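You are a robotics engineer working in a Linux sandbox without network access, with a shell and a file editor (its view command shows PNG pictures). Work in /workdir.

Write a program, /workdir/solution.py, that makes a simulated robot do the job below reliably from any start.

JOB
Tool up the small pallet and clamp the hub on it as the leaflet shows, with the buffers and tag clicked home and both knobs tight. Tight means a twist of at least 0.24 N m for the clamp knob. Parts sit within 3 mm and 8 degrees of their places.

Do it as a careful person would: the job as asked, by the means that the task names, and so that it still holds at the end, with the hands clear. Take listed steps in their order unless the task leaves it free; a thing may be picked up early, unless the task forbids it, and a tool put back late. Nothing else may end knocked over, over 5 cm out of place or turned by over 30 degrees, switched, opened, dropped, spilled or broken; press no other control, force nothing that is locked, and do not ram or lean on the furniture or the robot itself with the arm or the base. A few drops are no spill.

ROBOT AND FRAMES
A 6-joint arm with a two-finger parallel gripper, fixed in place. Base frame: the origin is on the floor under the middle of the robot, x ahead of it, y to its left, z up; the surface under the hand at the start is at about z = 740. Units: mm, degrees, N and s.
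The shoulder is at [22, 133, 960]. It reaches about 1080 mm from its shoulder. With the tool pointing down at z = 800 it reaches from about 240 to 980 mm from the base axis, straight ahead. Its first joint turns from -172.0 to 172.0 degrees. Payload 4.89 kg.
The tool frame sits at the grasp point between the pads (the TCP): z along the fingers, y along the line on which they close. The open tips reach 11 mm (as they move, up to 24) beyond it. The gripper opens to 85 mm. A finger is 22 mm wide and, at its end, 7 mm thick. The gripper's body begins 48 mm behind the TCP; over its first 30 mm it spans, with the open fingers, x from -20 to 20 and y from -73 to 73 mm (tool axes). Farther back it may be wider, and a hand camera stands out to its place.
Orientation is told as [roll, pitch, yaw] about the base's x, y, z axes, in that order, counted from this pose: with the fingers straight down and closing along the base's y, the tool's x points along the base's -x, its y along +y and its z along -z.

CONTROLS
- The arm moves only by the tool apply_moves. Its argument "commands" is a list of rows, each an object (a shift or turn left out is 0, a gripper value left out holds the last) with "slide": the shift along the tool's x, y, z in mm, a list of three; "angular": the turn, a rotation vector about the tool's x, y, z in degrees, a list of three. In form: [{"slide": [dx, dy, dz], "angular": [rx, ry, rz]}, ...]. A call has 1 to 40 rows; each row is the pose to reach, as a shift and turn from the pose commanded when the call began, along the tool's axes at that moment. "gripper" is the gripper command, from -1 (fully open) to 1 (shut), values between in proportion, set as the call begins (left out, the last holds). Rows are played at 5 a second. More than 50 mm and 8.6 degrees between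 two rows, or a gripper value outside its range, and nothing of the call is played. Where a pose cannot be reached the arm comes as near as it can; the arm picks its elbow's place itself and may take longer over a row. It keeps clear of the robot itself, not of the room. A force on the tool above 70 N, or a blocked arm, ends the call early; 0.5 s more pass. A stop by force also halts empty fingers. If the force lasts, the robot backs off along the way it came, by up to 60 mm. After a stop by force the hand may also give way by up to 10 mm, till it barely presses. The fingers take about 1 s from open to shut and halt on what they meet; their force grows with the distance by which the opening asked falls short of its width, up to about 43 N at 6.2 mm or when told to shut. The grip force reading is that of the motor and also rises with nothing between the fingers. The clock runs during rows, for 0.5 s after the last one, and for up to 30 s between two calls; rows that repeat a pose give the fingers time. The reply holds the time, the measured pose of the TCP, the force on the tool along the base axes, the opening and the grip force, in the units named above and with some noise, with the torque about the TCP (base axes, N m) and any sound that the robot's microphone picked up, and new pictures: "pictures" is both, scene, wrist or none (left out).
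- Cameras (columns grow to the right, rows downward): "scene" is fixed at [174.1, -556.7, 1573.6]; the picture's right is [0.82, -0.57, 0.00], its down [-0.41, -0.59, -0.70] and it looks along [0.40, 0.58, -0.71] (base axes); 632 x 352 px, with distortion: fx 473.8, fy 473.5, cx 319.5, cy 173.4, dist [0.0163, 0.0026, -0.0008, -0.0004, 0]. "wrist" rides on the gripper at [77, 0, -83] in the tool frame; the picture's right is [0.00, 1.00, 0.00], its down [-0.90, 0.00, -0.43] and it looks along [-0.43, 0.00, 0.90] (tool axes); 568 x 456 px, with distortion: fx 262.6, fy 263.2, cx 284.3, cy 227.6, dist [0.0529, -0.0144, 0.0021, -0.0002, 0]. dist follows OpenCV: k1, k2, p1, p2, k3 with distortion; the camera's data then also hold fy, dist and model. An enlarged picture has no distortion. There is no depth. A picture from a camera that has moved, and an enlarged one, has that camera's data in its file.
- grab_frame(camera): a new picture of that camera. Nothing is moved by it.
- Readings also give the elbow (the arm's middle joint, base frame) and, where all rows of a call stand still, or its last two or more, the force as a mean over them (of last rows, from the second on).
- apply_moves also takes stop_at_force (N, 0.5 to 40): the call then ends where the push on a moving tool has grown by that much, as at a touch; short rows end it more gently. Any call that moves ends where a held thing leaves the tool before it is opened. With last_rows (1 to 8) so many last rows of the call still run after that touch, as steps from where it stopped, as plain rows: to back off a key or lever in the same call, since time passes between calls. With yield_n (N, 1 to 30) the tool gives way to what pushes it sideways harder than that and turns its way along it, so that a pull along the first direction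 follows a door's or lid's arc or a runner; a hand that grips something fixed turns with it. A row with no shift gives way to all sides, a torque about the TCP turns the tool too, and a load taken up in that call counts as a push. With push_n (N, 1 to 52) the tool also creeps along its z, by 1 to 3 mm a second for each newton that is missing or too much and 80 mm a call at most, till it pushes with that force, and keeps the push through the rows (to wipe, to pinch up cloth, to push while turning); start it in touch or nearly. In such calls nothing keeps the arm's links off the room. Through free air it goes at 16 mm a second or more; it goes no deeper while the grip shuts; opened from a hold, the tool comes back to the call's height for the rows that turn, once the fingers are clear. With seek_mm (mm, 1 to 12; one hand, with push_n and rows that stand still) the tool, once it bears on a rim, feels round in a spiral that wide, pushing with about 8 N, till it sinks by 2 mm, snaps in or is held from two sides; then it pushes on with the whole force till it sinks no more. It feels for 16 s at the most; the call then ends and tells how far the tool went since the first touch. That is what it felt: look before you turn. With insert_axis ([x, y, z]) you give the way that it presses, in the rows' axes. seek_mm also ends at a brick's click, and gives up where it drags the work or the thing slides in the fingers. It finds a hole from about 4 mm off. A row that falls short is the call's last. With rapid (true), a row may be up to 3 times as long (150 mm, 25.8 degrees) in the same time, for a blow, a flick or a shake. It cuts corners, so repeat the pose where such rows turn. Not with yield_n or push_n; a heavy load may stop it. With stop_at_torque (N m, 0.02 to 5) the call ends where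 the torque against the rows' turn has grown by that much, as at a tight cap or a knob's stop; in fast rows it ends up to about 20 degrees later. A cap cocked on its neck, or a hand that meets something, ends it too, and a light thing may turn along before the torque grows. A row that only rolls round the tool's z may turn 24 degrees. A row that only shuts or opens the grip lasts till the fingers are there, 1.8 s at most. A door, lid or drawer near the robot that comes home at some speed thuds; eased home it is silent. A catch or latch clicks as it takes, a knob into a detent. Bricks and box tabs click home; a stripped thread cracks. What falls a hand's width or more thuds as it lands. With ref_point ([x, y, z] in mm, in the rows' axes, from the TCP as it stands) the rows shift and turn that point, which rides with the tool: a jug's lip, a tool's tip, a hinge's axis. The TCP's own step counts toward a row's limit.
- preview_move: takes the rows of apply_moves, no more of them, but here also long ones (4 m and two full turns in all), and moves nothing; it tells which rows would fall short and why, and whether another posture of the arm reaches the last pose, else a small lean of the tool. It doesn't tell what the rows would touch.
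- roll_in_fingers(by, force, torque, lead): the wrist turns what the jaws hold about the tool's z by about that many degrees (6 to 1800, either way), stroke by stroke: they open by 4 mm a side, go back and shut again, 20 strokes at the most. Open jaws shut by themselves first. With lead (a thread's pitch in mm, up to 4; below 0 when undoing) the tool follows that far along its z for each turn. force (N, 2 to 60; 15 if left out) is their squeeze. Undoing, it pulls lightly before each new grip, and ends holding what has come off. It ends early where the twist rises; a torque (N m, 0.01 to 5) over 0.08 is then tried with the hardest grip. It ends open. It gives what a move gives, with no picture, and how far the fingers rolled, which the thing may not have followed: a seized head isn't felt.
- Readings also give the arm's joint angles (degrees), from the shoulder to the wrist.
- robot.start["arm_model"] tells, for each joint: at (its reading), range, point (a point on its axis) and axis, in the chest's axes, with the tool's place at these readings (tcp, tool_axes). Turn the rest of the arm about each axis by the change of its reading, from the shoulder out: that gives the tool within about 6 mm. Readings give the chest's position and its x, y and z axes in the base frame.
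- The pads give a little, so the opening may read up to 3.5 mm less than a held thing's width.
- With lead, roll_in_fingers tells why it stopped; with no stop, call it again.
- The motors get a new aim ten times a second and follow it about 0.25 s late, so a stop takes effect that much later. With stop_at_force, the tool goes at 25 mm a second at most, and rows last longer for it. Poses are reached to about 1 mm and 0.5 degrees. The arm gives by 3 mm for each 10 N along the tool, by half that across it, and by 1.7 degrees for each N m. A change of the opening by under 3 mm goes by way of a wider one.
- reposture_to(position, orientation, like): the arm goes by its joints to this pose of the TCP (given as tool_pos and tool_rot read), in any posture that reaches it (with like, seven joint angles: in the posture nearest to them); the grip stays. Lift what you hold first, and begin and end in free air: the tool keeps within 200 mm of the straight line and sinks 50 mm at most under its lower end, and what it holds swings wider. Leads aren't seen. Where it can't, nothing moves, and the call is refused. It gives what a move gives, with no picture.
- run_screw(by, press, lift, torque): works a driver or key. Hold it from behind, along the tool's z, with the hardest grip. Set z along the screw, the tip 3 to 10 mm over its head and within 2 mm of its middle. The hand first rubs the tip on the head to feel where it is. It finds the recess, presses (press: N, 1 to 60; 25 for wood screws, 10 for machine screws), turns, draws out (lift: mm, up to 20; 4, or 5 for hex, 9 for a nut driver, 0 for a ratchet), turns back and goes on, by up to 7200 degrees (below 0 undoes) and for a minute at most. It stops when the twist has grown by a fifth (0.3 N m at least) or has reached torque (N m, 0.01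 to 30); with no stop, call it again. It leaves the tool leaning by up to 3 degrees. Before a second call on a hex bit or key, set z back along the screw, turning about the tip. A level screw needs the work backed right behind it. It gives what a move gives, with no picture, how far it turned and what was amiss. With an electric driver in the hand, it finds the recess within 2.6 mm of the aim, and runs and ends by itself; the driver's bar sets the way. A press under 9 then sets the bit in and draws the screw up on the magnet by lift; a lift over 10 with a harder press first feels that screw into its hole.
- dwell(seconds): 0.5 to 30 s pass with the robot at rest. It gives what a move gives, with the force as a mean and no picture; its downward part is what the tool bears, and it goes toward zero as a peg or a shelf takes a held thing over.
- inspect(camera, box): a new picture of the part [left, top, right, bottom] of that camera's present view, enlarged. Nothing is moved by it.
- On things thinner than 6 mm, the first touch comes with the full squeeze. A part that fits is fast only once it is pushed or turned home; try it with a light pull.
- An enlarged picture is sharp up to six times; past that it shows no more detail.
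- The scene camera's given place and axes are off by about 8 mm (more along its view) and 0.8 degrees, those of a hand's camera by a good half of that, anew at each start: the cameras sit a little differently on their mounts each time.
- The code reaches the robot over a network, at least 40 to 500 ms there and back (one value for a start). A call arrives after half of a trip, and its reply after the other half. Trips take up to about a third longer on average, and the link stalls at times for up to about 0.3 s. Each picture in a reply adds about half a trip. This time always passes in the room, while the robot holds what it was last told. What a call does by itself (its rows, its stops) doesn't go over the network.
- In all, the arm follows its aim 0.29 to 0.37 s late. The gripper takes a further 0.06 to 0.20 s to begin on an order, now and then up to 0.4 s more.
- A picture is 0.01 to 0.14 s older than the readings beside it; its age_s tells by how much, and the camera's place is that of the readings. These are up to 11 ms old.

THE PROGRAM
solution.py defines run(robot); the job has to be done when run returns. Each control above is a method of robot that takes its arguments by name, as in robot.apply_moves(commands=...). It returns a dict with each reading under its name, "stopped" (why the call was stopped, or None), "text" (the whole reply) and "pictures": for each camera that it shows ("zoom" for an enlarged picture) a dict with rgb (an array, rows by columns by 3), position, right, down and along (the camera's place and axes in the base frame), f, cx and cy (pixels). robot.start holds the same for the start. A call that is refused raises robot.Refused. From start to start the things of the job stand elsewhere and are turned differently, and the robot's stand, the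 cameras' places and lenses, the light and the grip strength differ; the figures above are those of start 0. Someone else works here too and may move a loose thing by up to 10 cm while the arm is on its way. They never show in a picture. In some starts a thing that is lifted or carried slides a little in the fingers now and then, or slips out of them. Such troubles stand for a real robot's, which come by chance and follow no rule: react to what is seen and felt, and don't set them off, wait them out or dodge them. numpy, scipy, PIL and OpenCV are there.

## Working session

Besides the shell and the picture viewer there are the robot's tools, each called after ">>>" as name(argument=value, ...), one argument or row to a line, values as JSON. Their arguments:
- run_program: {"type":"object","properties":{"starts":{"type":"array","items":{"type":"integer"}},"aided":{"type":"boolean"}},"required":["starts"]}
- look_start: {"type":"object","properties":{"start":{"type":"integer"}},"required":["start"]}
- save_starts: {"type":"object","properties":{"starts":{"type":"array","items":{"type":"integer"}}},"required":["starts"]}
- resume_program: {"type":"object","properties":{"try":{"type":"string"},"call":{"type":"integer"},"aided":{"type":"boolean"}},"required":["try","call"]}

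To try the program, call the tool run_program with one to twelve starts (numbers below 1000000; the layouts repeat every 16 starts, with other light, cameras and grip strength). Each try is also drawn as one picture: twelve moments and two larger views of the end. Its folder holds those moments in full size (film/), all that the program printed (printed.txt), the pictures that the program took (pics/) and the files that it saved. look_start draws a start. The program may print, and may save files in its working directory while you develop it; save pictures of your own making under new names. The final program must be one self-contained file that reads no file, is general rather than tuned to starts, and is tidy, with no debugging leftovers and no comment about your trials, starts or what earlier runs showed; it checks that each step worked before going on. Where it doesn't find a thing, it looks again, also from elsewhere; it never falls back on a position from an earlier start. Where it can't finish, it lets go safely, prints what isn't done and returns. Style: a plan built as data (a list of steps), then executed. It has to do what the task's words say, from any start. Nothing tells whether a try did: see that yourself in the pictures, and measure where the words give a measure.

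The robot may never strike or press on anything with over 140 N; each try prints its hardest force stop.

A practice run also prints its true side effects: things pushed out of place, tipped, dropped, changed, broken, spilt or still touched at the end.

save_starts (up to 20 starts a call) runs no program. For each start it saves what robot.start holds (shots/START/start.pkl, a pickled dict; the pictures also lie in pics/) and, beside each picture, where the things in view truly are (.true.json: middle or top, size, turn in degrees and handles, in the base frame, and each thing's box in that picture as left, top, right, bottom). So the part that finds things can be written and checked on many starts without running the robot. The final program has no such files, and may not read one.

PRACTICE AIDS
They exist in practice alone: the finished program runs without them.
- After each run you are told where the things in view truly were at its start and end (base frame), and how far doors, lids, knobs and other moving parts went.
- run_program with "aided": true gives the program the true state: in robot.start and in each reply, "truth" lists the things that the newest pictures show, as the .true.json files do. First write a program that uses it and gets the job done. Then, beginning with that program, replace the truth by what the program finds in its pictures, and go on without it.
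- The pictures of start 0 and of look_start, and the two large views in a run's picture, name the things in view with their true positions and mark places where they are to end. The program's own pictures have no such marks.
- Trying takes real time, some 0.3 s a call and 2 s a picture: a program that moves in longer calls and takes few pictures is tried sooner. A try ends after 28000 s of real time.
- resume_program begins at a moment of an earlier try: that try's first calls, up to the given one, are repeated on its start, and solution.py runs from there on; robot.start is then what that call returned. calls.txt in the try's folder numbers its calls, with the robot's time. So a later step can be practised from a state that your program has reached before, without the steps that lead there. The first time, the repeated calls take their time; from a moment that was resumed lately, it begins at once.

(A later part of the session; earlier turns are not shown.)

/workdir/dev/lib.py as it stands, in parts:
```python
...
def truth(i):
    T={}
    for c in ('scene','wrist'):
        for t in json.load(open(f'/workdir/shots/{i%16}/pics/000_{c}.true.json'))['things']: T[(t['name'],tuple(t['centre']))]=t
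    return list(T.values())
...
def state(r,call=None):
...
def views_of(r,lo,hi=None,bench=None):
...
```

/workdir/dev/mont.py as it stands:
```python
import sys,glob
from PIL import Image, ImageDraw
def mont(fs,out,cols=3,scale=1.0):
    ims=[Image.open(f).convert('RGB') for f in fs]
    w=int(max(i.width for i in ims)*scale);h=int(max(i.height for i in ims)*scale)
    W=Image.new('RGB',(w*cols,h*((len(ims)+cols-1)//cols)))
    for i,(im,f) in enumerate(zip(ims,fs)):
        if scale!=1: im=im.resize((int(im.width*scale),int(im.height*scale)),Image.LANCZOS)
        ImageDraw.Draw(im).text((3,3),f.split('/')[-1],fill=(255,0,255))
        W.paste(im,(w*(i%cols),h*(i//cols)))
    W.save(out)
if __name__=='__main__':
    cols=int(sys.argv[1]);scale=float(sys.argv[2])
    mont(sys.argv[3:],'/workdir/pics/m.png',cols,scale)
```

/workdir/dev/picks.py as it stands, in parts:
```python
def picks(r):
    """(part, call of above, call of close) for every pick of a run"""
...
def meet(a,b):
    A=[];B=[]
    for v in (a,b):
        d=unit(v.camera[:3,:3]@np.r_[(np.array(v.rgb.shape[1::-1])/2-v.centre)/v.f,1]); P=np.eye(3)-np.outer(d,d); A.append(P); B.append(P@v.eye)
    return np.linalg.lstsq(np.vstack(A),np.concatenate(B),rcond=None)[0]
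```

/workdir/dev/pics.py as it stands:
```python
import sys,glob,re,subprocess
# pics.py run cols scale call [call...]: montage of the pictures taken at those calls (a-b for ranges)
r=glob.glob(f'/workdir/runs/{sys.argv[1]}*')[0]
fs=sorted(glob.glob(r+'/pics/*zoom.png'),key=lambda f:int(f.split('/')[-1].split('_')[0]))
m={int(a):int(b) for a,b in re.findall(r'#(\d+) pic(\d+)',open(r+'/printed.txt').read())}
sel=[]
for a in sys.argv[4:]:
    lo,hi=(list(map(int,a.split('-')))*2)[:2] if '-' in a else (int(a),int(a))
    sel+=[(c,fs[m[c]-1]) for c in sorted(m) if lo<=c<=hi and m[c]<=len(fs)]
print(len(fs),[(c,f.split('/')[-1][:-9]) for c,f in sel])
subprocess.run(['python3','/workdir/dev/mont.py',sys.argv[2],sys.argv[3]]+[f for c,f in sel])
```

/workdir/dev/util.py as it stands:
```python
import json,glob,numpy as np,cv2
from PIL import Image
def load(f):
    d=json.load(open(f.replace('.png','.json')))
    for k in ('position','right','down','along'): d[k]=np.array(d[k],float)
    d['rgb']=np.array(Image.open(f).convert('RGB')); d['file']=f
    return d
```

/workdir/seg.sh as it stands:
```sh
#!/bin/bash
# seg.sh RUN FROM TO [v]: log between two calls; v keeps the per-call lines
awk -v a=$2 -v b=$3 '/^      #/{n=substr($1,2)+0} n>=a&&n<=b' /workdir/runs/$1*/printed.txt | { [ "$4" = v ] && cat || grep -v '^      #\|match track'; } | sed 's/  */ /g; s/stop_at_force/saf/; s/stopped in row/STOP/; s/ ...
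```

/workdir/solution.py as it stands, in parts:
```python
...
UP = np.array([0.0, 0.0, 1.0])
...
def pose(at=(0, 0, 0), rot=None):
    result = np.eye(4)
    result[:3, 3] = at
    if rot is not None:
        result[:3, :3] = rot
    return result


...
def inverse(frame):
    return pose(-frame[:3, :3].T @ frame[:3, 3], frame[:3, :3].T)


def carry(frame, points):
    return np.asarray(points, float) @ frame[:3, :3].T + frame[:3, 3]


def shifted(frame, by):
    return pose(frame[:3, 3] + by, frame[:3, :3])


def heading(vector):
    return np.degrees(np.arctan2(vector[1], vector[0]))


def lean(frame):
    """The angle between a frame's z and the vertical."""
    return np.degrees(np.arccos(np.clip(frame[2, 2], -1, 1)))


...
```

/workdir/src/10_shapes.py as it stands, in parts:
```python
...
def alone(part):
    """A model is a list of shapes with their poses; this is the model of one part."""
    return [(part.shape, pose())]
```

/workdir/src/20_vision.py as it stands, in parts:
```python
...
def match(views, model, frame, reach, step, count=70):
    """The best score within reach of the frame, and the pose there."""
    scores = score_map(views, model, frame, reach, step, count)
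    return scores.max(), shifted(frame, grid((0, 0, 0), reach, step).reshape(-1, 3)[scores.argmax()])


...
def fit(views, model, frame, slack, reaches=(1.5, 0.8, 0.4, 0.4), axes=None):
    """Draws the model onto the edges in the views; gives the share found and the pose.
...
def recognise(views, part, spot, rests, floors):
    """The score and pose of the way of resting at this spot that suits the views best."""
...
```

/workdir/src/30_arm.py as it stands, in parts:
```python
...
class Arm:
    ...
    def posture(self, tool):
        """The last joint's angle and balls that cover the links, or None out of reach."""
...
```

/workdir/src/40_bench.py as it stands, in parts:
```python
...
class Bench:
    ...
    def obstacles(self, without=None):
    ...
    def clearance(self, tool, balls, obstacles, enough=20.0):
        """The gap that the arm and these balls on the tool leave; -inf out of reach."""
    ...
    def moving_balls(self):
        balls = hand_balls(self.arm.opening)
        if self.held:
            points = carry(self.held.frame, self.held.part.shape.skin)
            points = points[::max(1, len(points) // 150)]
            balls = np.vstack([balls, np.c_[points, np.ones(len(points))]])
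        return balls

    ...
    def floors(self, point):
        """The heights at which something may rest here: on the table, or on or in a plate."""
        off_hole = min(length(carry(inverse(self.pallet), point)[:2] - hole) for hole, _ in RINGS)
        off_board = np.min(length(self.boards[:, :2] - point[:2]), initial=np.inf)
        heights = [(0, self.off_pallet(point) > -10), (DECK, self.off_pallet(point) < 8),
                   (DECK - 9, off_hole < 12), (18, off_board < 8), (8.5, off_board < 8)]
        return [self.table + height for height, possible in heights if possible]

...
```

View /workdir/pics/m.png

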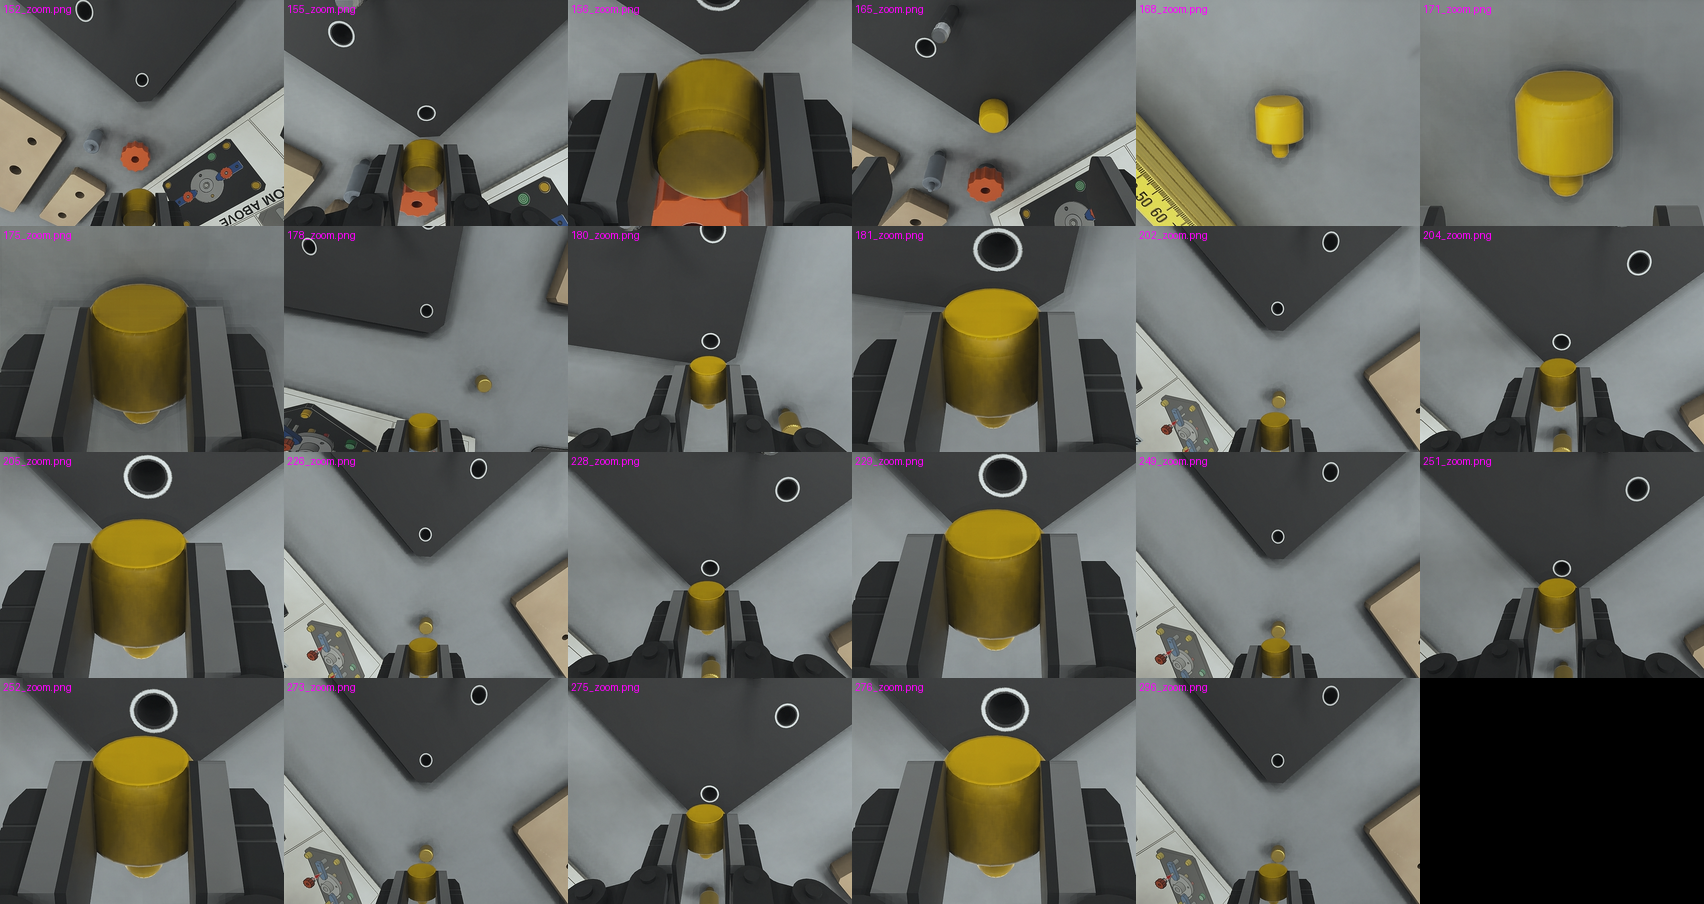

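```bash
cd /workdir && cat dev/picks.py; cat > dev/t_rest.py <<'E'
exec(open('/workdir/dev/lib.py').read()); exec(open('/workdir/dev/picks.py').read())
rows=[]
for r in sys.argv[1:]:
    for part,c0,ca,cc in picks(r):
        b=state(r,c0).bench; V=views_of(r,ca,bench=b)+views_of(r,cc,bench=b); spot=meet(*V); res=[]
        for rest in part.rests:
            s,fr=recognise(V,part,spot,[rest],b.floors(spot))
            sh,fr=fit(V,alone(part),fr,(3,3,.8,0,0,3),axes=pose(carry(fr,part.shape.middle)))
            s2=match(V,alone(part),fr,.3,.3,200)[0]
            res.append(f'{lean(rest):.0f}:{s*100:.0f}/{s2*100:.0f}/{sh*100:.0f}')
        rows.append(f'{part.name[-6:]} {r[-2:]} {cc} '+' '.join(res))
print('\n'.join(sorted(rows)))
E
(python3 dev/t_rest.py 016_start3 016_start5 016_start7 > /tmp/a &  python3 dev/t_rest.py 016_start10 016_start12 015_start4 015_start6 > /tmp/b; wait); sort /tmp/a /tmp/b | awk '{k=$1; if(k=="pad"||k=="knob"||k=="clamp"||k=="ed"){c[k]++; if(c[k]>5) next}; print}'
```

```text
def picks(r):
    """(part, call of above, call of close) for every pick of a run"""
    L=open(rundir(r)+'/printed.txt').read().split('\n'); out=[]; pics=[]
    for l in L:
        if l.startswith('=='): part=[p for p in ALL if p.name in l][0]; pics=[]; c0=int(re.search(r'call (\d+)',l)[1]); done=False
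        m=re.search(r'#(\d+) pic',l)
        if m: pics.append(int(m[1]))
        if 'match pick' in l and not done: out.append((part,c0,pics[-2],pics[-1])); done=True
    return out
def meet(a,b):
    A=[];B=[]
    for v in (a,b):
        d=unit(v.camera[:3,:3]@np.r_[(np.array(v.rgb.shape[1::-1])/2-v.centre)/v.f,1]); P=np.eye(3)-np.outer(d,d); A.append(P); B.append(P@v.eye)
    return np.linalg.lstsq(np.vstack(A),np.concatenate(B),rcond=None)[0]
 clamp 10 398 0:87/87/82 90:10/41/25
 clamp 10 425 0:86/88/89 90:9/41/24
 clamp 12 374 0:83/88/87 90:8/33/29
 clamp 12 402 0:88/88/91 90:8/38/35
 clamp t3 541 0:84/88/89 90:25/21/23
buffer 10 122 0:76/75/76 180:51/47/39 90:31/26/35 51:49/45/39
buffer 10 145 0:80/75/71 180:53/50/30 90:33/29/37 51:49/46/38
buffer 10 168 0:77/75/71 180:54/51/29 90:33/28/37 51:49/45/39
buffer 10 99 0:79/77/74 180:55/50/39 90:33/28/33 51:51/47/40
buffer 12 105 0:77/75/78 180:52/49/40 90:32/26/41 51:51/49/42
buffer 12 128 0:80/75/78 180:52/49/33 90:33/27/37 51:51/47/41
buffer 12 59 0:78/78/79 180:54/51/43 90:31/27/37 51:48/47/41
buffer 12 82 0:79/74/73 180:54/51/39 90:31/27/40 51:47/45/41
buffer t3 122 0:77/69/72 180:56/53/42 90:40/40/45 51:46/41/39
buffer t3 145 0:62/51/44 180:46/41/40 90:54/67/75 51:49/39/40
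buffer t3 279 0:46/36/37 180:47/40/42 90:59/68/77 51:36/27/31
buffer t3 296 0:78/76/78 180:52/49/42 90:33/28/39 51:49/48/41
buffer t3 302 0:80/75/78 180:52/50/45 90:32/27/39 51:49/45/39
buffer t3 59 0:80/75/80 180:51/47/43 90:31/25/42 51:46/43/40
buffer t3 83 0:40/38/39 180:28/29/24 90:14/10/17 51:25/23/22
buffer t3 99 0:77/76/82 180:53/49/36 90:33/29/41 51:49/47/43
buffer t4 105 0:77/73/73 180:50/49/39 90:32/25/35 51:49/44/39
buffer t4 128 0:80/74/76 180:52/48/39 90:32/26/39 51:50/44/38
buffer t4 151 0:67/50/46 180:75/79/84 90:32/24/34 51:50/46/45
buffer t4 59 0:78/74/73 180:54/53/41 90:33/31/42 51:49/41/39
buffer t4 82 0:79/76/80 180:52/50/39 90:32/25/36 51:49/43/39
buffer t5 105 0:79/75/73 180:50/47/35 90:31/26/33 51:52/50/40
buffer t5 128 0:79/73/72 180:49/45/32 90:31/29/31 51:52/49/39
buffer t5 151 0:44/34/37 180:37/30/32 90:47/56/75 51:42/35/33
buffer t5 167 0:80/77/73 180:58/62/62 90:30/25/30 51:49/49/38
buffer t5 59 0:79/76/76 180:52/48/40 90:29/25/33 51:50/49/39
buffer t5 82 0:79/76/74 180:52/48/30 90:31/26/32 51:52/50/38
buffer t6 105 0:76/74/71 180:51/47/34 90:30/28/36 51:46/45/36
buffer t6 128 0:79/73/70 180:50/46/34 90:33/30/35 51:48/46/39
buffer t6 59 0:80/78/74 180:53/49/34 90:33/29/35 51:49/46/37
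buffer t6 82 0:77/75/68 180:53/49/26 90:30/25/32 51:48/46/37
buffer t7 105 0:78/76/72 180:55/52/35 90:33/30/41 51:49/43/34
buffer t7 128 0:78/76/76 180:53/51/35 90:33/29/40 51:50/47/39
buffer t7 59 0:81/77/78 180:53/49/37 90:33/30/41 51:48/47/41
buffer t7 82 0:81/77/74 180:54/49/29 90:33/28/37 51:51/45/41
ed hub 10 375 0:86/90/86 180:51/48/36
ed hub 12 351 0:89/90/90 180:48/42/31
ed hub t3 518 0:86/88/76 180:49/43/37
ed hub t7 420 0:90/91/87 180:43/38/29
ed hub t7 436 0:89/90/85 180:43/36/30
ex pin 10 214 0:64/68/83 90:3/13/24 107:6/14/24
ex pin 12 174 0:68/69/85 90:15/13/30 107:4/6/21
ex pin t3 348 0:65/67/85 90:6/10/25 107:9/11/24
ex pin t5 261 0:68/70/81 90:15/11/22 107:16/15/25
ex pin t6 183 0:67/69/82 90:3/13/20 107:3/13/21
ex pin t7 174 0:64/69/85 90:6/10/23 107:6/11/22
l post 10 329 0:53/56/70 90:16/13/21
l post 10 352 0:56/58/68 90:18/14/25
l post 12 305 0:61/61/74 90:17/13/24
l post 12 328 0:66/60/73 90:16/12/22
l post t3 472 0:58/55/68 90:16/11/25
l post t3 495 0:52/54/69 90:19/12/27
l post t5 376 0:59/66/72 90:15/12/20
l post t5 399 0:57/62/71 90:15/12/16
l post t7 372 0:62/64/71 90:15/11/20
l post t7 397 0:58/55/67 90:17/12/24
p knob 10 473 0:82/81/82 90:19/17/26 180:36/32/29 59:34/32/36
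p knob 10 499 0:79/80/81 90:21/18/27 180:36/32/29 59:28/29/31
p knob 12 429 0:79/80/78 90:21/18/29 180:37/31/30 59:34/30/32
p knob 12 455 0:79/79/77 90:25/20/31 180:28/25/24 59:42/39/38
p knob t3 635 0:81/82/88 90:20/16/28 180:34/31/30 59:32/29/32
p knob t3 670 0:81/81/86 90:22/18/29 180:34/31/30 59:31/28/31
p knob t7 526 0:80/81/81 90:23/20/28 180:34/31/29 59:38/33/32
p knob t7 552 0:79/80/78 90:22/17/26 180:37/33/29 59:34/30/32
re pin 10 237 0:53/55/63 90:21/15/21 180:33/37/43
re pin 12 197 0:63/63/68 90:21/14/23 180:49/47/50
re pin t3 371 0:61/61/69 90:21/18/29 180:44/41/51
re pin t5 284 0:58/60/62 90:18/14/18 180:36/36/41
re pin t6 207 0:58/61/66 90:17/14/21 180:33/25/26
re pin t6 223 0:60/57/57 90:21/14/17 180:43/40/39
re pin t6 256 0:58/56/58 90:22/16/18 180:44/31/26
re pin t7 197 0:62/58/63 90:19/13/21 180:42/40/47
st pad 10 260 0:75/71/74 180:46/45/43 90:30/28/38 65:38/36/46
st pad 10 283 0:74/72/75 180:48/44/44 90:31/29/41 65:37/35/45
st pad 10 306 0:73/70/63 180:47/47/45 90:30/24/35 65:37/35/44
st pad 12 220 0:76/72/84 180:47/45/49 90:30/26/45 65:36/36/50
st pad 12 243 0:76/75/84 180:47/44/47 90:31/27/48 65:37/35/50
st pad 12 266 0:74/76/83 180:51/47/47 90:44/42/47 65:45/46/52
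st pad 12 282 0:76/73/80 180:46/48/51 90:30/25/42 65:36/35/51
st pad t3 394 0:77/74/74 180:50/46/50 90:33/31/50 65:38/32/46
st pad t3 417 0:73/69/76 180:48/47/49 90:32/28/46 65:37/36/51
st pad t3 449 0:72/69/78 180:46/45/47 90:31/28/46 65:34/29/44
st pad t5 307 0:74/69/78 180:42/42/39 90:29/25/34 65:38/36/42
st pad t5 330 0:74/72/75 180:45/42/40 90:30/26/36 65:36/33/43
st pad t5 353 0:74/70/70 180:45/43/40 90:31/25/38 65:36/35/44
st pad t7 221 0:74/75/82 180:39/36/45 90:29/27/40 65:31/30/43
st pad t7 244 0:75/74/80 180:55/49/46 90:36/32/40 65:42/39/50
st pad t7 267 0:42/37/41 180:32/34/37 90:34/35/49 65:35/32/42
st pad t7 324 0:74/68/75 180:49/47/48 90:27/25/35 65:30/31/43
st pad t7 340 0:75/72/74 180:47/44/46 90:32/29/38 65:38/36/49
st pad t7 346 0:75/73/74 180:48/45/47 90:31/30/46 65:40/37/48
ta tag 10 191 0:90/90/89 180:71/68/48 90:33/29/38 46:70/60/39
ta tag 12 151 0:90/90/93 180:68/67/57 90:37/31/43 46:67/64/51
ta tag t3 325 0:90/89/91 180:68/64/55 90:33/26/39 46:67/63/53
ta tag t5 238 0:89/89/89 180:67/67/51 90:32/29/35 46:67/60/40
ta tag t6 160 0:89/90/87 180:70/69/50 90:35/29/34 46:69/65/40
ta tag t7 151 0:91/90/88 180:70/68/54 90:36/30/37 46:70/67/49
```

```bash
cd /workdir && W=200 ./seg.sh 016_start3 76 100 | head -40; W=200 ./seg.sh 016_start7 261 325 | cut -c1-200; python3 dev/pics.py 016_start3 4 0.6 80-84 96-104 >/dev/null; cp pics/m.png pics/m1.png;  python3 dev/pics.py 016_start7 4 0.6 262-278 > /dev/null; python3 -c "
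from PIL import Image
a=Image.open('pics/m1.png');b=Image.open('pics/m.png');c=Image.new('RGB',(max(a.width,b.width),a.height+b.height));c.paste(a,(0,0));c.paste(b,(0,a.height));c.save('pics/m.png')"
```

```text
 pallet [578.4 497.2 740.4] lean0.0 yaw-45.0
 examine [-0. -0. -1.] 0.67
== corner buffer (106, -68) call 76 t164.3 cpu92
 grasp [0. 0.] r 821
 grasp [0. 0.] r 821
 match pick 0.0 [-0.5 0.5 0. ]
 stock heel post 1.01 [730. 173. 763.]; corner buffer 0.85 [943. 153. 754.]
Setback: the corner buffer was not where it had been seen.
== corner buffer (106, -68) call 93 t193.0 cpu106
 grasp [30. 0.] r 838
 grasp [30. 0.] r 839
 match pick 0.67 [-0.5 0. 0. ]
 pallet [641. 302.6 740.4] lean0.0 yaw-12.0
 examine [ 0. -0. -1.] 0.65
== rest pad (31.18, -18) call 261 t522.6 cpu107
 grasp [320. 0.] r 645
 grasp [320. 0.] r 645
 match pick 0.37 [-0.5 0.5 0. ]
 stock heel post 0.84 [ 537. -106. 763.]
Setback: the rest pad was not where it had been seen.
== rest pad (31.18, -18) call 277 t550.5 cpu126
 stock strap clamp 1.14 [592. 483. 747.]; clamp knob 1.14 [565. 560. 754.]; strap clamp 1.12 [594. 105. 747.]; clamp knob 1.12 [548. 14. 754.]; heel post 1.02 [722. 158. 763.]; heel post 1.02 [ 538. -
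Setback: no rest pad was in sight.
== rest pad (31.18, -18) call 317 t621.2 cpu182
 grasp [250. -32.] r 1031
 grasp [250. -32.] r 1030
 match pick 0.6 [-0.5 0. 0. ]
```

View /workdir/pics/m.png

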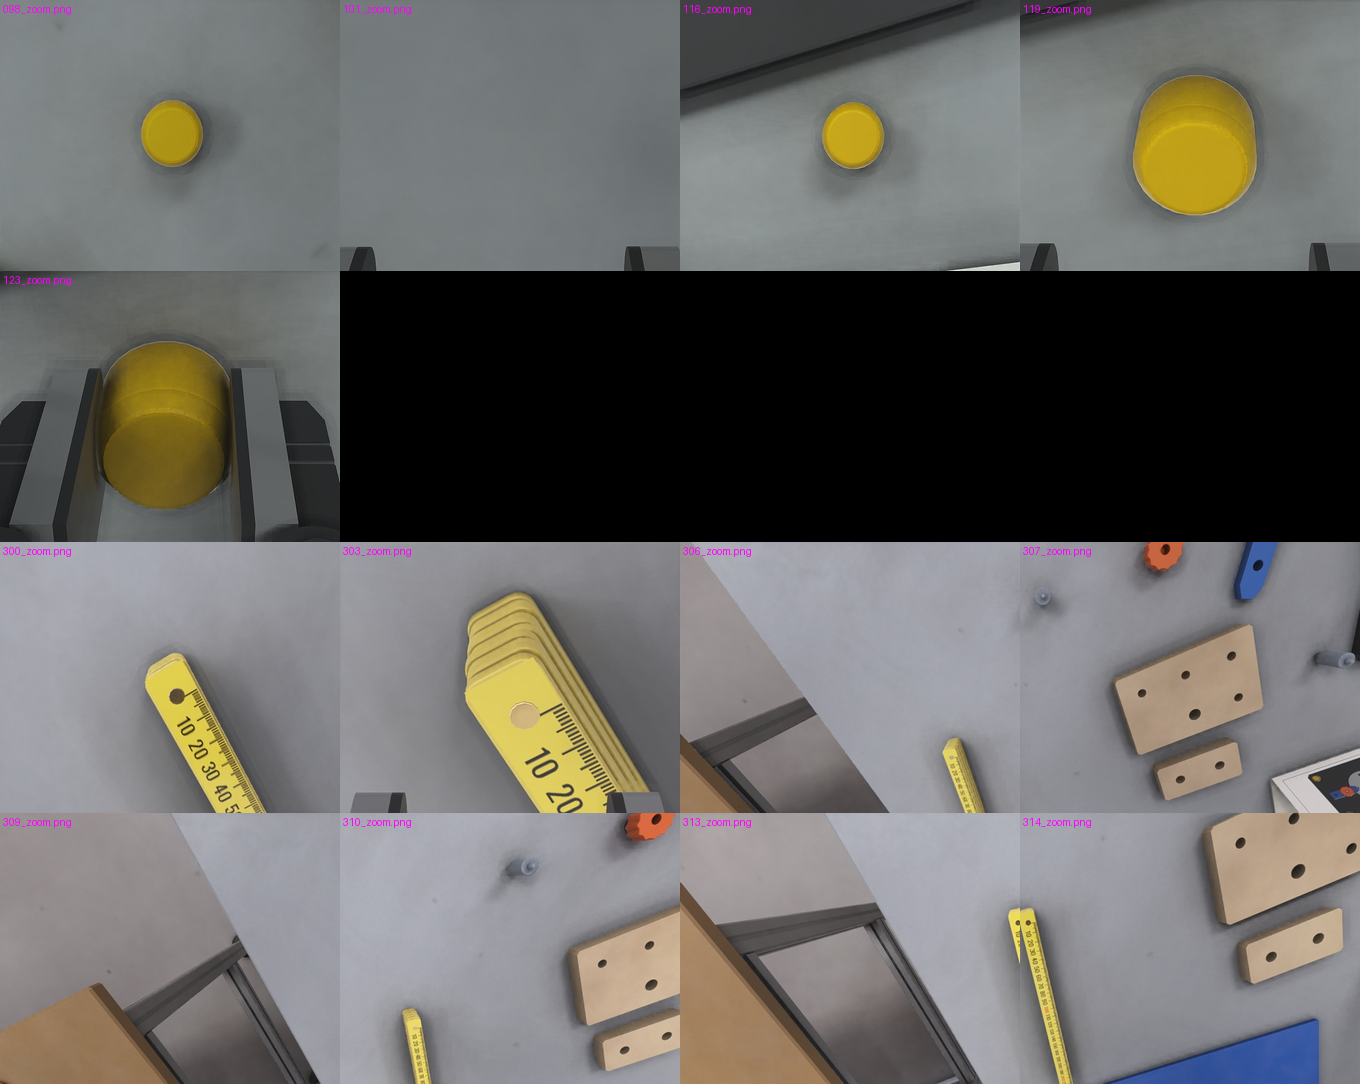

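```bash
cd /workdir && W=170 ./seg.sh 016_start3 545 585 v | grep -v 'match track\|pic' | head -60; echo; W=170 ./seg.sh 016_start10 400 424 v | grep -v 'match track\|pic'; W=170 ./seg.sh 016_start10 0 95
```

```text
 #545 t1027.4 apply 5 {'saf': 15} [428.4, 423.7, 781.5] [0.0, 0.0, -7.9] F [0.4, -0.4, -1.9] Mz -0.04 o 24.1 
 #546 t1030.5 apply 11 {} [577.5, 497.1, 930.0] [0.3, 0.0, -44.9] F [0.8, 0.1, -1.0] Mz 0.0 o 24.1 
 pallet [578.7 497.1 740.9] lean0.0 yaw-45.1
 #548 t1033.7 apply 8 {} [527.6, 547.4, 861.2] [0.1, -0.1, -45.3] F [-0.7, 0.0, -1.6] Mz 0.0 o 24.1 
 pallet [578.5 497. 740.7] lean0.0 yaw-45.1
 inhand 0.77 [-0.09 -0.43 25.6 ] ax[-0.1 0. ] yaw-0.0 exp [-0.08 -0.41 25.59] ax[-0.1 0. ] yaw-0.1
 #551 t1037.1 apply 6 {'saf': 6} [527.7, 547.9, 838.7] [0.1, -0.1, -45.3] F [0.2, 0.3, -0.8] Mz 0.02 o 24.1 
 #552 t1038.2 apply 1 {'saf': 6} [528.0, 546.9, 833.5] [0.1, -0.1, -45.3] F [0.3, 0.1, -1.5] Mz 0.0 o 24.1 
 #553 t1043.9 apply 24 {'saf': 6} [528.4, 546.8, 809.0] [0.1, 0.0, -45.3] F [-0.2, -1.5, 2.8] Mz 0.03 o 24.1 
 lower left -1.16 xy [ 0.36 -0.75] []
 #554 t1046.3 apply 1 {'gripper': 0.25} [528.4, 546.8, 809.0] [0.1, 0.0, -45.3] F [-0.5, 0.0, -0.9] Mz 0.01 o 32.4 
 #555 t1048.8 apply 8 {} [527.7, 546.5, 851.5] [0.1, 0.0, -45.3] F [0.1, -0.9, 0.4] Mz 0.03 o 32.4 
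 #556 t1050.7 apply 5 {} [513.5, 561.6, 895.0] [0.1, 0.0, -45.3] F [0.3, 0.1, 0.1] Mz 0.02 o 32.4 
 #557 t1052.6 apply 1 {'gripper': -1.0} [513.5, 561.4, 895.1] [0.1, 0.0, -45.3] F [0.4, 0.0, 0.2] Mz 0.02 o 85.2 
 pallet [578.8 497.1 740.7] lean0.0 yaw-45.0
 examine [ 0.7 0. -1. ] 0.76
== strap clamp (71, 0) call 558 t1052.6 cpu151
 grasp [141. -27.] r 977
 #559 t1054.5 apply 1 {'gripper': -1.0} [513.6, 561.4, 895.1] [0.1, 0.0, -45.3] F [-0.7, 0.1, -0.2] Mz -0.03 o 85.2 
 #560 t1060.0 apply 22 {} [740.7, 387.2, 833.9] [0.4, 21.4, 101.7] F [-0.3, 0.5, -0.6] Mz 0.03 o 85.2 
 #561 t1063.1 apply 11 {} [905.4, 373.1, 816.2] [0.2, 26.9, 140.9] F [0.1, 0.1, -0.3] Mz 0.0 o 85.2 
 grasp [141. -27.] r 976
 #563 t1065.5 apply 1 {'gripper': 0.16} [905.4, 373.1, 816.4] [0.1, 26.9, 140.9] F [-0.9, -0.1, -0.4] Mz 0.04 o 35.8 
 #564 t1067.9 apply 7 {} [962.2, 328.7, 812.8] [0.1, 26.9, 140.9] F [-0.5, -0.1, -0.5] Mz -0.02 o 35.8 
 #566 t1072.4 apply 12 {'saf': 8} [980.4, 314.3, 768.7] [0.1, 26.9, 140.9] F [0.4, 0.9, 0.1] Mz 0.01 o 35.8 
 #567 t1074.1 apply 1 {'gripper': 1.0} [980.4, 314.3, 768.7] [0.1, 26.9, 140.9] F [0.3, 0.7, 0.4] Mz -0.03 o 23.7 
 inhand 0.73 [-8.06 -0.47 27.88] ax[25.7 0. ] yaw-0.1 exp [-6.53 -0.01 28.46] ax[25.9 0.1] yaw-0.0
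 #569 t1076.4 apply 5 {'saf': 15} [979.3, 314.9, 783.8] [0.1, 26.9, 140.9] F [-0.1, 0.1, -2.0] Mz -0.02 o 23.7 
 set_down [-6.53 -0.01 28.46] ax[25.9 0.1] yaw-0.0
 #570 t1083.4 apply 27 {} [690.1, 174.6, 793.1] [-0.1, 26.8, 0.1] F [-0.8, 0.3, -1.5] Mz -0.02 o 23.7 
 inhand 0.75 [-8.07 -0.42 27.83] ax[25.4 -0. ] yaw-0.2 exp [-8.06 -0.47 27.88] ax[25.7 0. ] yaw-0.1
 #572 t1085.9 apply 6 {'saf': 4} [690.8, 175.3, 772.6] [-0.1, 26.8, 0.1] F [0.9, 0.0, -0.9] Mz -0.01 o 23.7 
 #573 t1089.4 apply 25 {'saf': 2.5} [690.5, 176.1, 768.8] [0.0, 26.9, 0.2] F [0.0, 0.5, -0.1] Mz 0.0 o 23.7 STOP 13
 #574 t1090.9 apply 1 {'gripper': 0.16} [690.5, 176.1, 768.8] [0.0, 26.9, 0.2] F [0.3, 0.9, 0.8] Mz -0.02 o 35.6 
 #575 t1093.6 apply 8 {} [710.9, 176.3, 808.5] [0.0, 26.9, 0.2] F [0.8, 0.1, -0.3] Mz -0.01 o 35.6 
== strap clamp (71, 0) call 575 t1093.6 cpu153
 grasp [0.2 0. ] r 648
 #576 t1095.5 apply 1 {'gripper': -1.0} [710.8, 176.3, 808.4] [0.0, 26.9, 0.2] F [0.4, -0.5, -0.7] Mz 0.02 o 85.2 
 #577 t1098.3 apply 9 {} [743.8, 176.2, 856.2] [-0.1, -0.1, 0.1] F [0.1, -0.3, -0.3] Mz 0.01 o 85.2 
 grasp [0.2 0. ] r 649
 #579 t1100.5 apply 1 {'gripper': 0.16} [743.9, 176.2, 856.3] [0.0, -0.1, 0.1] F [-0.9, 0.0, 0.5] Mz 0.02 o 36.0 
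 #580 t1102.8 apply 7 {} [684.3, 175.4, 817.9] [0.0, -0.2, 0.1] F [0.3, -0.1, -0.2] Mz 0.0 o 36.0 
 #582 t1107.4 apply 12 {'saf': 8} [685.1, 175.8, 765.8] [-0.1, -0.1, 0.1] F [-0.3, -0.4, 0.1] Mz 0.01 o 36.0 
 #583 t1109.0 apply 1 {'gripper': 1.0} [685.0, 175.7, 765.7] [0.0, -0.1, 0.1] F [-0.7, 0.3, 0.3] Mz 0.02 o 24.3 
 inhand 0.74 [ 0.14 -0.41 25.64] ax[0.1 0. ] yaw-0.1 exp [ 0.14 0. 25.84] ax[-0.1 -0. ] yaw-0.0
 #585 t1111.3 apply 4 {'saf': 15} [685.3, 175.3, 781.7] [0.0, -0.1, 0.1] F [0.2, 0.6, -2.0] Mz 0.03 o 24.3 

 #400 t784.9 apply 1 {'gripper': 1.0} [486.9, 300.0, 766.7] [0.1, 0.1, 75.7] F [0.1, -0.1, -0.6] Mz 0.02 o 24.1 
 inhand 0.76 [-1.23 -0.76 26.64] ax[-0. 0.1] yaw0.1 exp [-0.05 -0.01 26.6 ] ax[0.1 0.1] yaw0.0
 #402 t787.4 apply 5 {'saf': 15} [486.7, 299.9, 781.4] [0.2, 0.2, 75.7] F [-0.3, -0.4, -1.0] Mz 0.0 o 24.1 
 #403 t793.0 apply 22 {} [638.2, 215.6, 911.7] [0.1, 0.2, -69.2] F [1.1, 0.3, -1.6] Mz 0.02 o 24.1 
 #404 t794.9 apply 5 {} [658.7, 199.0, 929.9] [0.0, 0.3, -89.5] F [0.0, 0.8, -1.4] Mz 0.01 o 24.1 
 pallet [659.2 198.5 740.4] lean0.0 yaw-89.7
 #406 t798.1 apply 8 {} [659.5, 269.8, 861.6] [0.0, 0.3, -89.4] F [0.2, -1.4, -1.4] Mz 0.0 o 24.1 
 pallet [659.2 198.6 740.4] lean0.0 yaw-89.7
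 inhand 0.75 [-1.14 -0.78 26.48] ax[-0.2 0.1] yaw0.1 exp [-1.23 -0.76 26.64] ax[-0. 0.1] yaw0.1
 #409 t801.4 apply 6 {'saf': 6} [658.5, 269.6, 838.7] [0.0, 0.3, -89.4] F [0.2, 0.3, -1.6] Mz -0.03 o 24.1 
 #410 t802.6 apply 1 {'saf': 6} [658.6, 269.5, 835.4] [0.0, 0.3, -89.4] F [-0.6, 1.1, -1.9] Mz 0.0 o 24.1 
 #411 t805.0 apply 24 {'saf': 6} [659.2, 269.2, 831.9] [0.0, 0.3, -89.4] F [-1.4, 0.5, -0.3] Mz 0.03 o 24.1 STOP 7
 lower left 20.94 xy [ 0.36 -0.27] []
 #412 t806.1 apply 1 {'saf': 15} [658.8, 269.2, 834.5] [0.0, 0.3, -89.5] F [-0.4, 0.7, -1.7] Mz -0.02 o 24.1 
 #413 t807.2 apply 1 {'saf': 6} [659.0, 270.7, 835.3] [0.4, -0.1, -90.0] F [0.1, -0.1, -1.9] Mz 0.0 o 24.1 
 #414 t813.0 apply 24 {'saf': 6} [658.6, 271.0, 809.7] [0.3, 0.2, -89.9] F [-1.2, -1.2, 3.9] Mz 0.01 o 24.1 
 lower left -1.26 xy [-0.24 0.33] []
 #415 t815.0 apply 1 {'gripper': 0.25} [658.6, 271.0, 809.7] [0.3, 0.2, -89.9] F [-0.7, 0.3, 0.0] Mz 0.03 o 31.8 
 #416 t817.5 apply 8 {} [658.6, 270.7, 852.3] [0.0, -0.1, -89.9] F [-0.1, -0.3, 0.3] Mz 0.02 o 31.8 
 #417 t819.5 apply 5 {} [658.6, 289.6, 894.7] [0.0, -0.2, -89.9] F [0.3, -0.5, 0.0] Mz -0.01 o 31.8 
 #418 t821.5 apply 1 {'gripper': -1.0} [658.6, 289.7, 894.8] [0.0, -0.2, -89.9] F [0.5, 0.5, -0.1] Mz 0.01 o 84.9 
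 pallet [659.5 198.7 740.6] lean0.0 yaw-89.6
 examine [-0. 0. -1.] 0.76
== strap clamp (71, 0) call 419 t821.5 cpu123
 grasp [-9. 0.] r 578
 #420 t823.3 apply 1 {'gripper': -1.0} [658.6, 289.7, 894.8] [0.0, -0.2, -89.9] F [1.6, 0.5, -0.2] Mz 0.01 o 84.9 
 #421 t827.5 apply 16 {} [694.9, 15.2, 856.7] [0.1, -0.2, -9.1] F [0.7, -0.7, -1.6] Mz 0.0 o 84.9 
 grasp [-9. 0.] r 578
 #423 t830.2 apply 1 {'gripper': 0.16} [694.8, 15.3, 856.7] [0.1, -0.2, -9.1] F [0.4, -0.8, 0.0] Mz -0.01 o 36.1 
 #424 t832.6 apply 7 {} [637.6, 25.3, 816.1] [-0.3, 0.0, -9.1] F [0.0, 0.1, 0.2] Mz 0.0 o 36.1 
 find_pallet 0.27 [662.3 202.5 739.2] lean0.0 yaw-90.2
Setback: the pallet was not found.
 find_pallet 0.57 [664.3 191.8 734.7] lean0.0 yaw-90.7
 leaflet 0.73 [865.7 157.2 740. ] lean0.0 yaw12.1
 calib [ 1.77 3.23 -13.37 0.49 0.06 -0.45 -0.26] [659.7 198.9 740.4] lean0.0 yaw-90.0 0.099
 leaflet 0.88 [862.5 165.8 740. ] lean0.0 yaw12.7
 stock rest pad 1.20 [572. 448. 753.]; corner buffer 1.19 [520. 106. 754.]; corner buffer 1.19 [561. -79. 754.]; corner buffer 1.18 [756. 18. 754.]; corner buffer 1.16 [ 
== corner buffer (-106, -68) call 92 t161.4 cpu97
 grasp [0. 0.] r 472
```

```bash
cd /workdir && W=170 ./seg.sh 016_start5 393 405 v | grep -v 'match track\|pic' | head -22; ls runs/016_start5/state_4*
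```

```text
 pallet [710.8 299.3 740. ] lean0.0 yaw-90.5
 examine [ 0.5 0. -1. ] 0.62
== heel post (96, 0) call 393 t843.5 cpu127
 grasp [300. -12.] r 871
 #394 t846.3 apply 1 {'gripper': -1.0} [707.9, 375.6, 874.1] [0.2, 0.2, 79.7] F [-0.3, -0.3, 0.0] Mz -0.01 o 85.2 
 #395 t852.6 apply 26 {} [962.5, 12.4, 871.8] [0.0, -0.2, -55.9] F [-0.6, -0.1, 0.5] Mz -0.04 o 85.2 
 grasp [300. -12.] r 872
 #397 t856.4 apply 1 {'gripper': 0.34} [962.5, 12.3, 872.0] [0.0, -0.2, -55.9] F [-0.1, 0.1, 1.0] Mz -0.02 o 28.1 
 #398 t859.0 apply 7 {} [937.0, 50.0, 832.5] [-0.1, 11.9, -59.7] F [0.0, 0.9, -0.5] Mz -0.03 o 28.1 
 #400 t863.5 apply 12 {'saf': 8} [931.9, 59.5, 782.7] [-0.1, 11.9, -59.7] F [0.3, 0.3, -0.2] Mz 0.0 o 28.1 
 #401 t865.4 apply 1 {'gripper': 1.0} [931.9, 59.4, 782.8] [-0.1, 11.9, -60.2] F [-0.1, 0.6, 0.7] Mz 0.0 o 16.1 
 inhand 0.46 [-5.56 -0.16 42.3 ] ax[11.7 -0.1] yaw119.3 exp [-5.49 0.04 42.47] ax[11.8 -0.1] yaw119.3
 #403 t868.2 apply 4 {'saf': 15} [932.6, 59.4, 797.5] [-0.1, 11.9, -60.2] F [0.4, 0.0, -1.3] Mz 0.02 o 16.1 
Setback: no clear route was found.
== heel post (96, 0) call 403 t868.2 cpu129
Setback: no clear route was found.
== heel post (96, 0) call 403 t868.2 cpu129
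Setback: no clear route was found.
== heel post (96, 0) call 403 t868.2 cpu129
Setback: no clear route was found.
== heel post (96, 0) call 403 t868.2 cpu129
Setback: no clear route was found.
runs/016_start5/state_403.bin
```

```bash
cd /workdir && W=150 ./seg.sh 016_start3 586 630 | head -30; W=150 ./seg.sh 016_start10 424 470 | head -30; cat > /tmp/t.py <<'E'
exec(open('/workdir/dev/lib.py').read())
f=state('016_start5',403); b=f.bench; arm=b.arm
balls,ob=b.moving_balls(),b.obstacles()
print(b.leaflet[:3,3],heading(b.leaflet[:3,0]), carry(inverse(b.leaflet),arm.aim[:3,3]))
for dz in range(0,300,20):
    t=shifted(arm.aim,dz*UP); p=arm.posture(t)
    print(dz,round(b.clearance(t,balls,ob),1), None if p is None else round(np.min(ob.query(p[1][:,:3])[0]-47),1), round(b.clearance(arm.aim@pose((0,0,-dz)),balls,ob),1))
E
python3 /tmp/t.py
```

```text
 pallet [578.4 496.9 740.3] lean0.0 yaw-45.0
 pallet [578.6 496.9 740.4] lean0.0 yaw-45.1
 inhand 0.74 [ 0.43 -0.38 25.23] ax[-0.1 0. ] yaw0.0 exp [ 0.14 -0.41 25.64] ax[0.1 0. ] yaw-0.1
 lower left 20.47 xy [0.38 0.53] []
 lower left 20.47 xy [ 0.23 -0.52] []
 lower left 20.57 xy [-0.47 -0.52] []
 lower left 9.57 xy [0.42 0.68] []
 lower left 20.67 xy [-0.17 0.18] []
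Setback: the strap clamp did not go into its place.
== strap clamp (71, 0) call 607 t1150.9 cpu155
 pallet [578.5 496.9 740.3] lean0.0 yaw-45.1
 pallet [578.5 496.9 740.4] lean0.0 yaw-45.1
 inhand 0.74 [ 0.42 -0.39 25.26] ax[-0.1 0. ] yaw-0.0 exp [ 0.14 -0.41 25.64] ax[0.1 0. ] yaw-0.1
 lower left 20.67 xy [-0.04 0.17] []
 lower left 20.47 xy [ 0.61 -0.48] []
 lower left 20.67 xy [0.31 0.22] []
 lower left -1.53 xy [-0.19 0.02] []
 pallet [578.4 497. 740.5] lean0.0 yaw-45.0
 examine [ 0.4 -0.4 -1. ] 0.77
== clamp knob (-64, 0) call 629 t1188.9 cpu156
 grasp [67. 0.] r 593
 match pick 0.81 [0. 0. 0.]
 inhand 0.76 [-0.87 -0.7 26.79] ax[-0.1 -0.3] yaw179.9 exp [-0.82 0.04 26.78] ax[-0. -0.3] yaw180.0
 pallet [659.8 198. 740.1] lean0.0 yaw-90.2
 pallet [659.7 198.1 740.3] lean0.0 yaw-90.1
 inhand 0.77 [-0.72 -0.73 26.53] ax[-0.2 -0.3] yaw180.0 exp [-0.87 -0.7 26.79] ax[-0.1 -0.3] yaw179.9
 lower left 10.07 xy [ 0.36 -0.06] []
 lower left 9.27 xy [-0.24 0.54] []
 lower left 9.77 xy [-0.04 -0.16] []
 lower left 20.97 xy [ 0.16 -0.46] []
 lower left 19.47 xy [-0.34 0.35] []
Setback: the strap clamp did not go into its place.
== strap clamp (71, 0) call 451 t884.2 cpu125
 pallet [659.6 198. 740.1] lean0.0 yaw-90.2
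 pallet [659.8 198.2 740.2] lean0.0 yaw-90.1
 inhand 0.77 [-0.74 -0.73 26.56] ax[-0.1 -0.3] yaw180.0 exp [-0.87 -0.7 26.79] ax[-0.1 -0.3] yaw179.9
 lower left 10.17 xy [-0.14 0.12] []
 lower left -1.03 xy [ 0.16 -0.78] []
 pallet [659.6 198.1 740.3] lean0.0 yaw-90.0
 examine [-0. 0. -1.] 0.76
== clamp knob (-64, 0) call 467 t915.9 cpu125
 grasp [14. 0.] r 481
 grasp [14. 0.] r 482
[868.18 303.01 740.  ] -0.024240250089457096 [  64.13 -243.58   57.73]
0 10.1 16.4 10.1
20 12.2 20.4 15.1
40 10.9 25.3 18.7
60 4.6 31.0 16.8
80 0.6 37.5 -inf
100 -0.8 44.4 -inf
120 -inf None -inf
140 -inf None -inf
160 -inf None -inf
180 -inf None -inf
200 -inf None -inf
220 -inf None -inf
240 -inf None -inf
260 -inf None -inf
280 -inf None -inf
```

```bash
cd /workdir && cat > /tmp/t.py <<'E'
import re,glob,numpy as np
np.set_printoptions(suppress=True,precision=2)
for f in sorted(glob.glob('/workdir/runs/01[2-9]*/printed.txt')):
    cur=None
    for l in open(f):
        if l.startswith('=='): cur=l if 'strap' in l else None; k=0; ih=None
        if not cur: continue
        m=re.search(r'\] \[([-\d.]+), ([-\d.]+), ([-\d.]+)\] F \[(.*?)\]',l)
        if m: yaw=float(m[3]); F=m[4]
        m=re.search(r'inhand \S+ \[(.*?)\] ax.*? yaw(\S+) exp \[(.*?)\]',l)
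        if m:
            if ih is None: ih=np.array(m[1].split(),float)-np.array(m[3].split(),float)
            flip=abs(float(m[2]))>90
        m=re.search(r'lower left (\S+) xy \[(.*?)\]',l)
        if m:
            xy=np.array(m[2].split(),float); a=np.radians(yaw+180); X=np.array([np.cos(a),np.sin(a)]); Y=np.array([np.sin(a),-np.cos(a)])
            if k: b=a+np.pi/2*(k-1); xy=xy+1.2*np.array([np.cos(b),np.sin(b)])
            print(f.split('/')[-2],cur.split()[3],'flip' if flip else '    ',k,'left',m[1],'tool xy',np.array([xy@X,xy@Y]),'inhand-exp',ih,F); k+=1
E
python3 /tmp/t.py
```

```text
012_start0 (-71, flip 0 left -1.33 tool xy [ 0.16 -0.87] inhand-exp [ 0.49 -0.48  0.09] 0.4, 0.3, 2.0
012_start0 (71, flip 0 left 21.7 tool xy [-0.47 -0.03] inhand-exp [ 0.14 -0.5   0.02] -0.6, 0.5, 0.4
012_start0 (71, flip 1 left -0.3 tool xy [1.83 0.67] inhand-exp [ 0.14 -0.5   0.02] 0.8, 0.1, 0.7
015_start1 (-71, flip 0 left -0.75 tool xy [0.12 0.11] inhand-exp [-0.52  0.49  0.19] 0.0, 0.3, 0.5
015_start1 (71,      0 left -0.46 tool xy [-0.06  0.27] inhand-exp [-0.36  0.44  0.26] -0.4, 0.3, -0.3
015_start2 (-71, flip 0 left -0.42 tool xy [-0.9   0.29] inhand-exp [ 0.32 -0.09  0.01] -0.5, 1.0, 0.4
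015_start2 (71, flip 0 left -0.9 tool xy [-0.15 -0.2 ] inhand-exp [-0.33 -0.05 -0.17] -0.4, -0.1, 0.6
016_start10 (-71,      0 left 20.94 tool xy [-0.27  0.36] inhand-exp [-1.18 -0.75  0.04] -1.4, 0.5, -0.3
016_start10 (-71,      1 left -1.26 tool xy [ 1.53 -0.24] inhand-exp [-1.18 -0.75  0.04] -1.2, -1.2, 3.9
016_start10 (71, flip 0 left 10.07 tool xy [-0.06  0.36] inhand-exp [-0.05 -0.74  0.01] 0.2, 0.5, -0.5
016_start10 (71, flip 1 left 9.27 tool xy [ 1.74 -0.24] inhand-exp [-0.05 -0.74  0.01] 0.1, -1.4, -1.5
016_start10 (71, flip 2 left 9.77 tool xy [-0.16 -1.24] inhand-exp [-0.05 -0.74  0.01] 0.3, 0.3, -0.3
016_start10 (71, flip 3 left 20.97 tool xy [-1.66  0.16] inhand-exp [-0.05 -0.74  0.01] -0.1, 0.3, -0.5
016_start10 (71, flip 4 left 19.47 tool xy [0.35 0.86] inhand-exp [-0.05 -0.74  0.01] -0.3, 0.4, -1.6
016_start10 (71, flip 0 left 10.17 tool xy [ 0.12 -0.14] inhand-exp [ 0.13 -0.03 -0.23] -0.3, 0.1, 0.4
016_start10 (71, flip 1 left -1.03 tool xy [0.42 0.16] inhand-exp [ 0.13 -0.03 -0.23] -0.5, 0.8, 0.6
016_start12 (-71,      0 left 10.0 tool xy [0.21 0.56] inhand-exp [-0.29 -0.59  0.15] 0.4, 0.4, -0.4
016_start12 (-71,      1 left -1.0 tool xy [ 1.51 -0.03] inhand-exp [-0.29 -0.59  0.15] -0.4, 1.3, 4.3
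016_start12 (71, flip 0 left 22.13 tool xy [-0.46 -0.17] inhand-exp [-0.32 -0.56  0.23] 0.4, 0.1, 0.6
016_start12 (71, flip 1 left 0.03 tool xy [1.44 0.43] inhand-exp [-0.32 -0.56  0.23] -0.2, -0.1, 1.1
016_start3 (-71,      0 left -1.16 tool xy [-0.79 -0.27] inhand-exp [ 0.33 -0.41  0.09] -0.2, -1.5, 2.8
016_start3 (71,      0 left 20.47 tool xy [-0.11 -0.64] inhand-exp [ 0.   -0.41 -0.2 ] 0.8, 0.6, 1.0
016_start3 (71,      1 left 20.47 tool xy [1.73 0.21] inhand-exp [ 0.   -0.41 -0.2 ] -0.1, 0.4, -0.3
016_start3 (71,      2 left 20.57 tool xy [ 0.04 -0.5 ] inhand-exp [ 0.   -0.41 -0.2 ] 0.7, -0.2, 0.5
016_start3 (71,      3 left 9.57 tool xy [-1.38 -0.78] inhand-exp [ 0.   -0.41 -0.2 ] 0.3, 0.0, -0.7
016_start3 (71,      4 left 20.67 tool xy [-0.25  1.19] inhand-exp [ 0.   -0.41 -0.2 ] 0.6, -0.5, 0.3
016_start3 (71,      0 left 20.67 tool xy [-0.15 -0.09] inhand-exp [ 0.28  0.02 -0.38] 1.4, 0.5, 0.1
016_start3 (71,      1 left 20.47 tool xy [ 1.97 -0.09] inhand-exp [ 0.28  0.02 -0.38] 0.8, -0.2, 0.3
016_start3 (71,      2 left 20.67 tool xy [ 0.06 -1.57] inhand-exp [ 0.28  0.02 -0.38] 0.5, 0.3, 0.4
016_start3 (71,      3 left -1.53 tool xy [-1.35  0.12] inhand-exp [ 0.28  0.02 -0.38] -1.5, 0.3, 3.9
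016_start7 (-71, flip 0 left 9.99 tool xy [-0.25 -0.14] inhand-exp [-0.18 -0.35  0.03] 1.1, 0.2, -0.5
016_start7 (-71, flip 1 left 10.29 tool xy [-0.26  0.28] inhand-exp [-0.18 -0.35  0.03] -3.9, -0.4, 1.2
016_start7 (-71, flip 2 left 20.99 tool xy [ 0.65 -2.16] inhand-exp [-0.18 -0.35  0.03] 0.3, 0.3, -0.9
016_start7 (-71, flip 3 left -1.21 tool xy [-0.95 -0.08] inhand-exp [-0.18 -0.35  0.03] -0.2, 0.2, 0.3
016_start7 (71,      0 left 9.83 tool xy [-0.36 -0.19] inhand-exp [-0.12 -0.41  0.13] 0.0, -0.3, -0.5
016_start7 (71,      1 left 20.93 tool xy [ 0.96 -0.25] inhand-exp [-0.12 -0.41  0.13] 0.1, 0.3, 0.3
016_start7 (71,      2 left 19.43 tool xy [-0.27 -1.23] inhand-exp [-0.12 -0.41  0.13] -0.6, -1.2, -1.9
016_start7 (71,      3 left -1.17 tool xy [-1.42 -0.37] inhand-exp [-0.12 -0.41  0.13] -0.1, 0.8, -0.1
```

```bash
cd /workdir && python3 - <<'E'
exec(open('/workdir/dev/lib.py').read())
for t in truth(3):
    if 'pallet' in t['name'] or 'strap' in t['name']: print(t)
E
ls runs/016_start3/state_5*; ls dev; cat dev/edit.py
```

```text
{'name': 'small pallet', 'centre': [578.0, 498.0, 773.0], 'size': [250.0, 175.0, 65.0], 'yaw': -45.0, 'tilt': 0, 'foot_top_z': [740.0, 805.0], 'box': [414, 90, 575, 290]}
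{'name': 'strap clamp', 'centre': [427.0, 425.0, 746.0], 'size': [74.0, 24.0, 12.0], 'yaw': 172.0, 'tilt': 0, 'foot_top_z': [740.0, 752.0], 'box': [493, 20, 552, 104]}
{'name': 'strap clamp', 'centre': [985.0, 310.0, 746.0], 'size': [74.0, 24.0, 12.0], 'yaw': -39.0, 'tilt': 0, 'foot_top_z': [740.0, 752.0], 'box': [338, 379, 372, 408]}
runs/016_start3/state_512.bin
runs/016_start3/state_52.bin
runs/016_start3/state_522.bin
runs/016_start3/state_535.bin
runs/016_start3/state_545.bin
runs/016_start3/state_558.bin
runs/016_start3/state_575.bin
runs/016_start3/state_585.bin
ba.py
base.py
edit.py
he0.npy
hooks.py
lib.py
mont.py
picks.py
pics.py
prof.py
t_cal.py
t_rank.py
t_rest.py
t_stock.py
t_survey.py
util.py
x_back.py
x_torque.py
def edit(p,*pairs):
    import glob
    p=glob.glob('/workdir/src/'+p+'*')[0] if '/' not in p else p
    s=open(p).read()
    for a,b in pairs:
        if isinstance(a,tuple): i=s.index(a[0]); j=s.index(a[1],i) if a[1] else len(s); s=s[:i]+b+s[j:]
        else: assert a in s,a; s=s.replace(a,b)
    open(p,'w').write(s)
```

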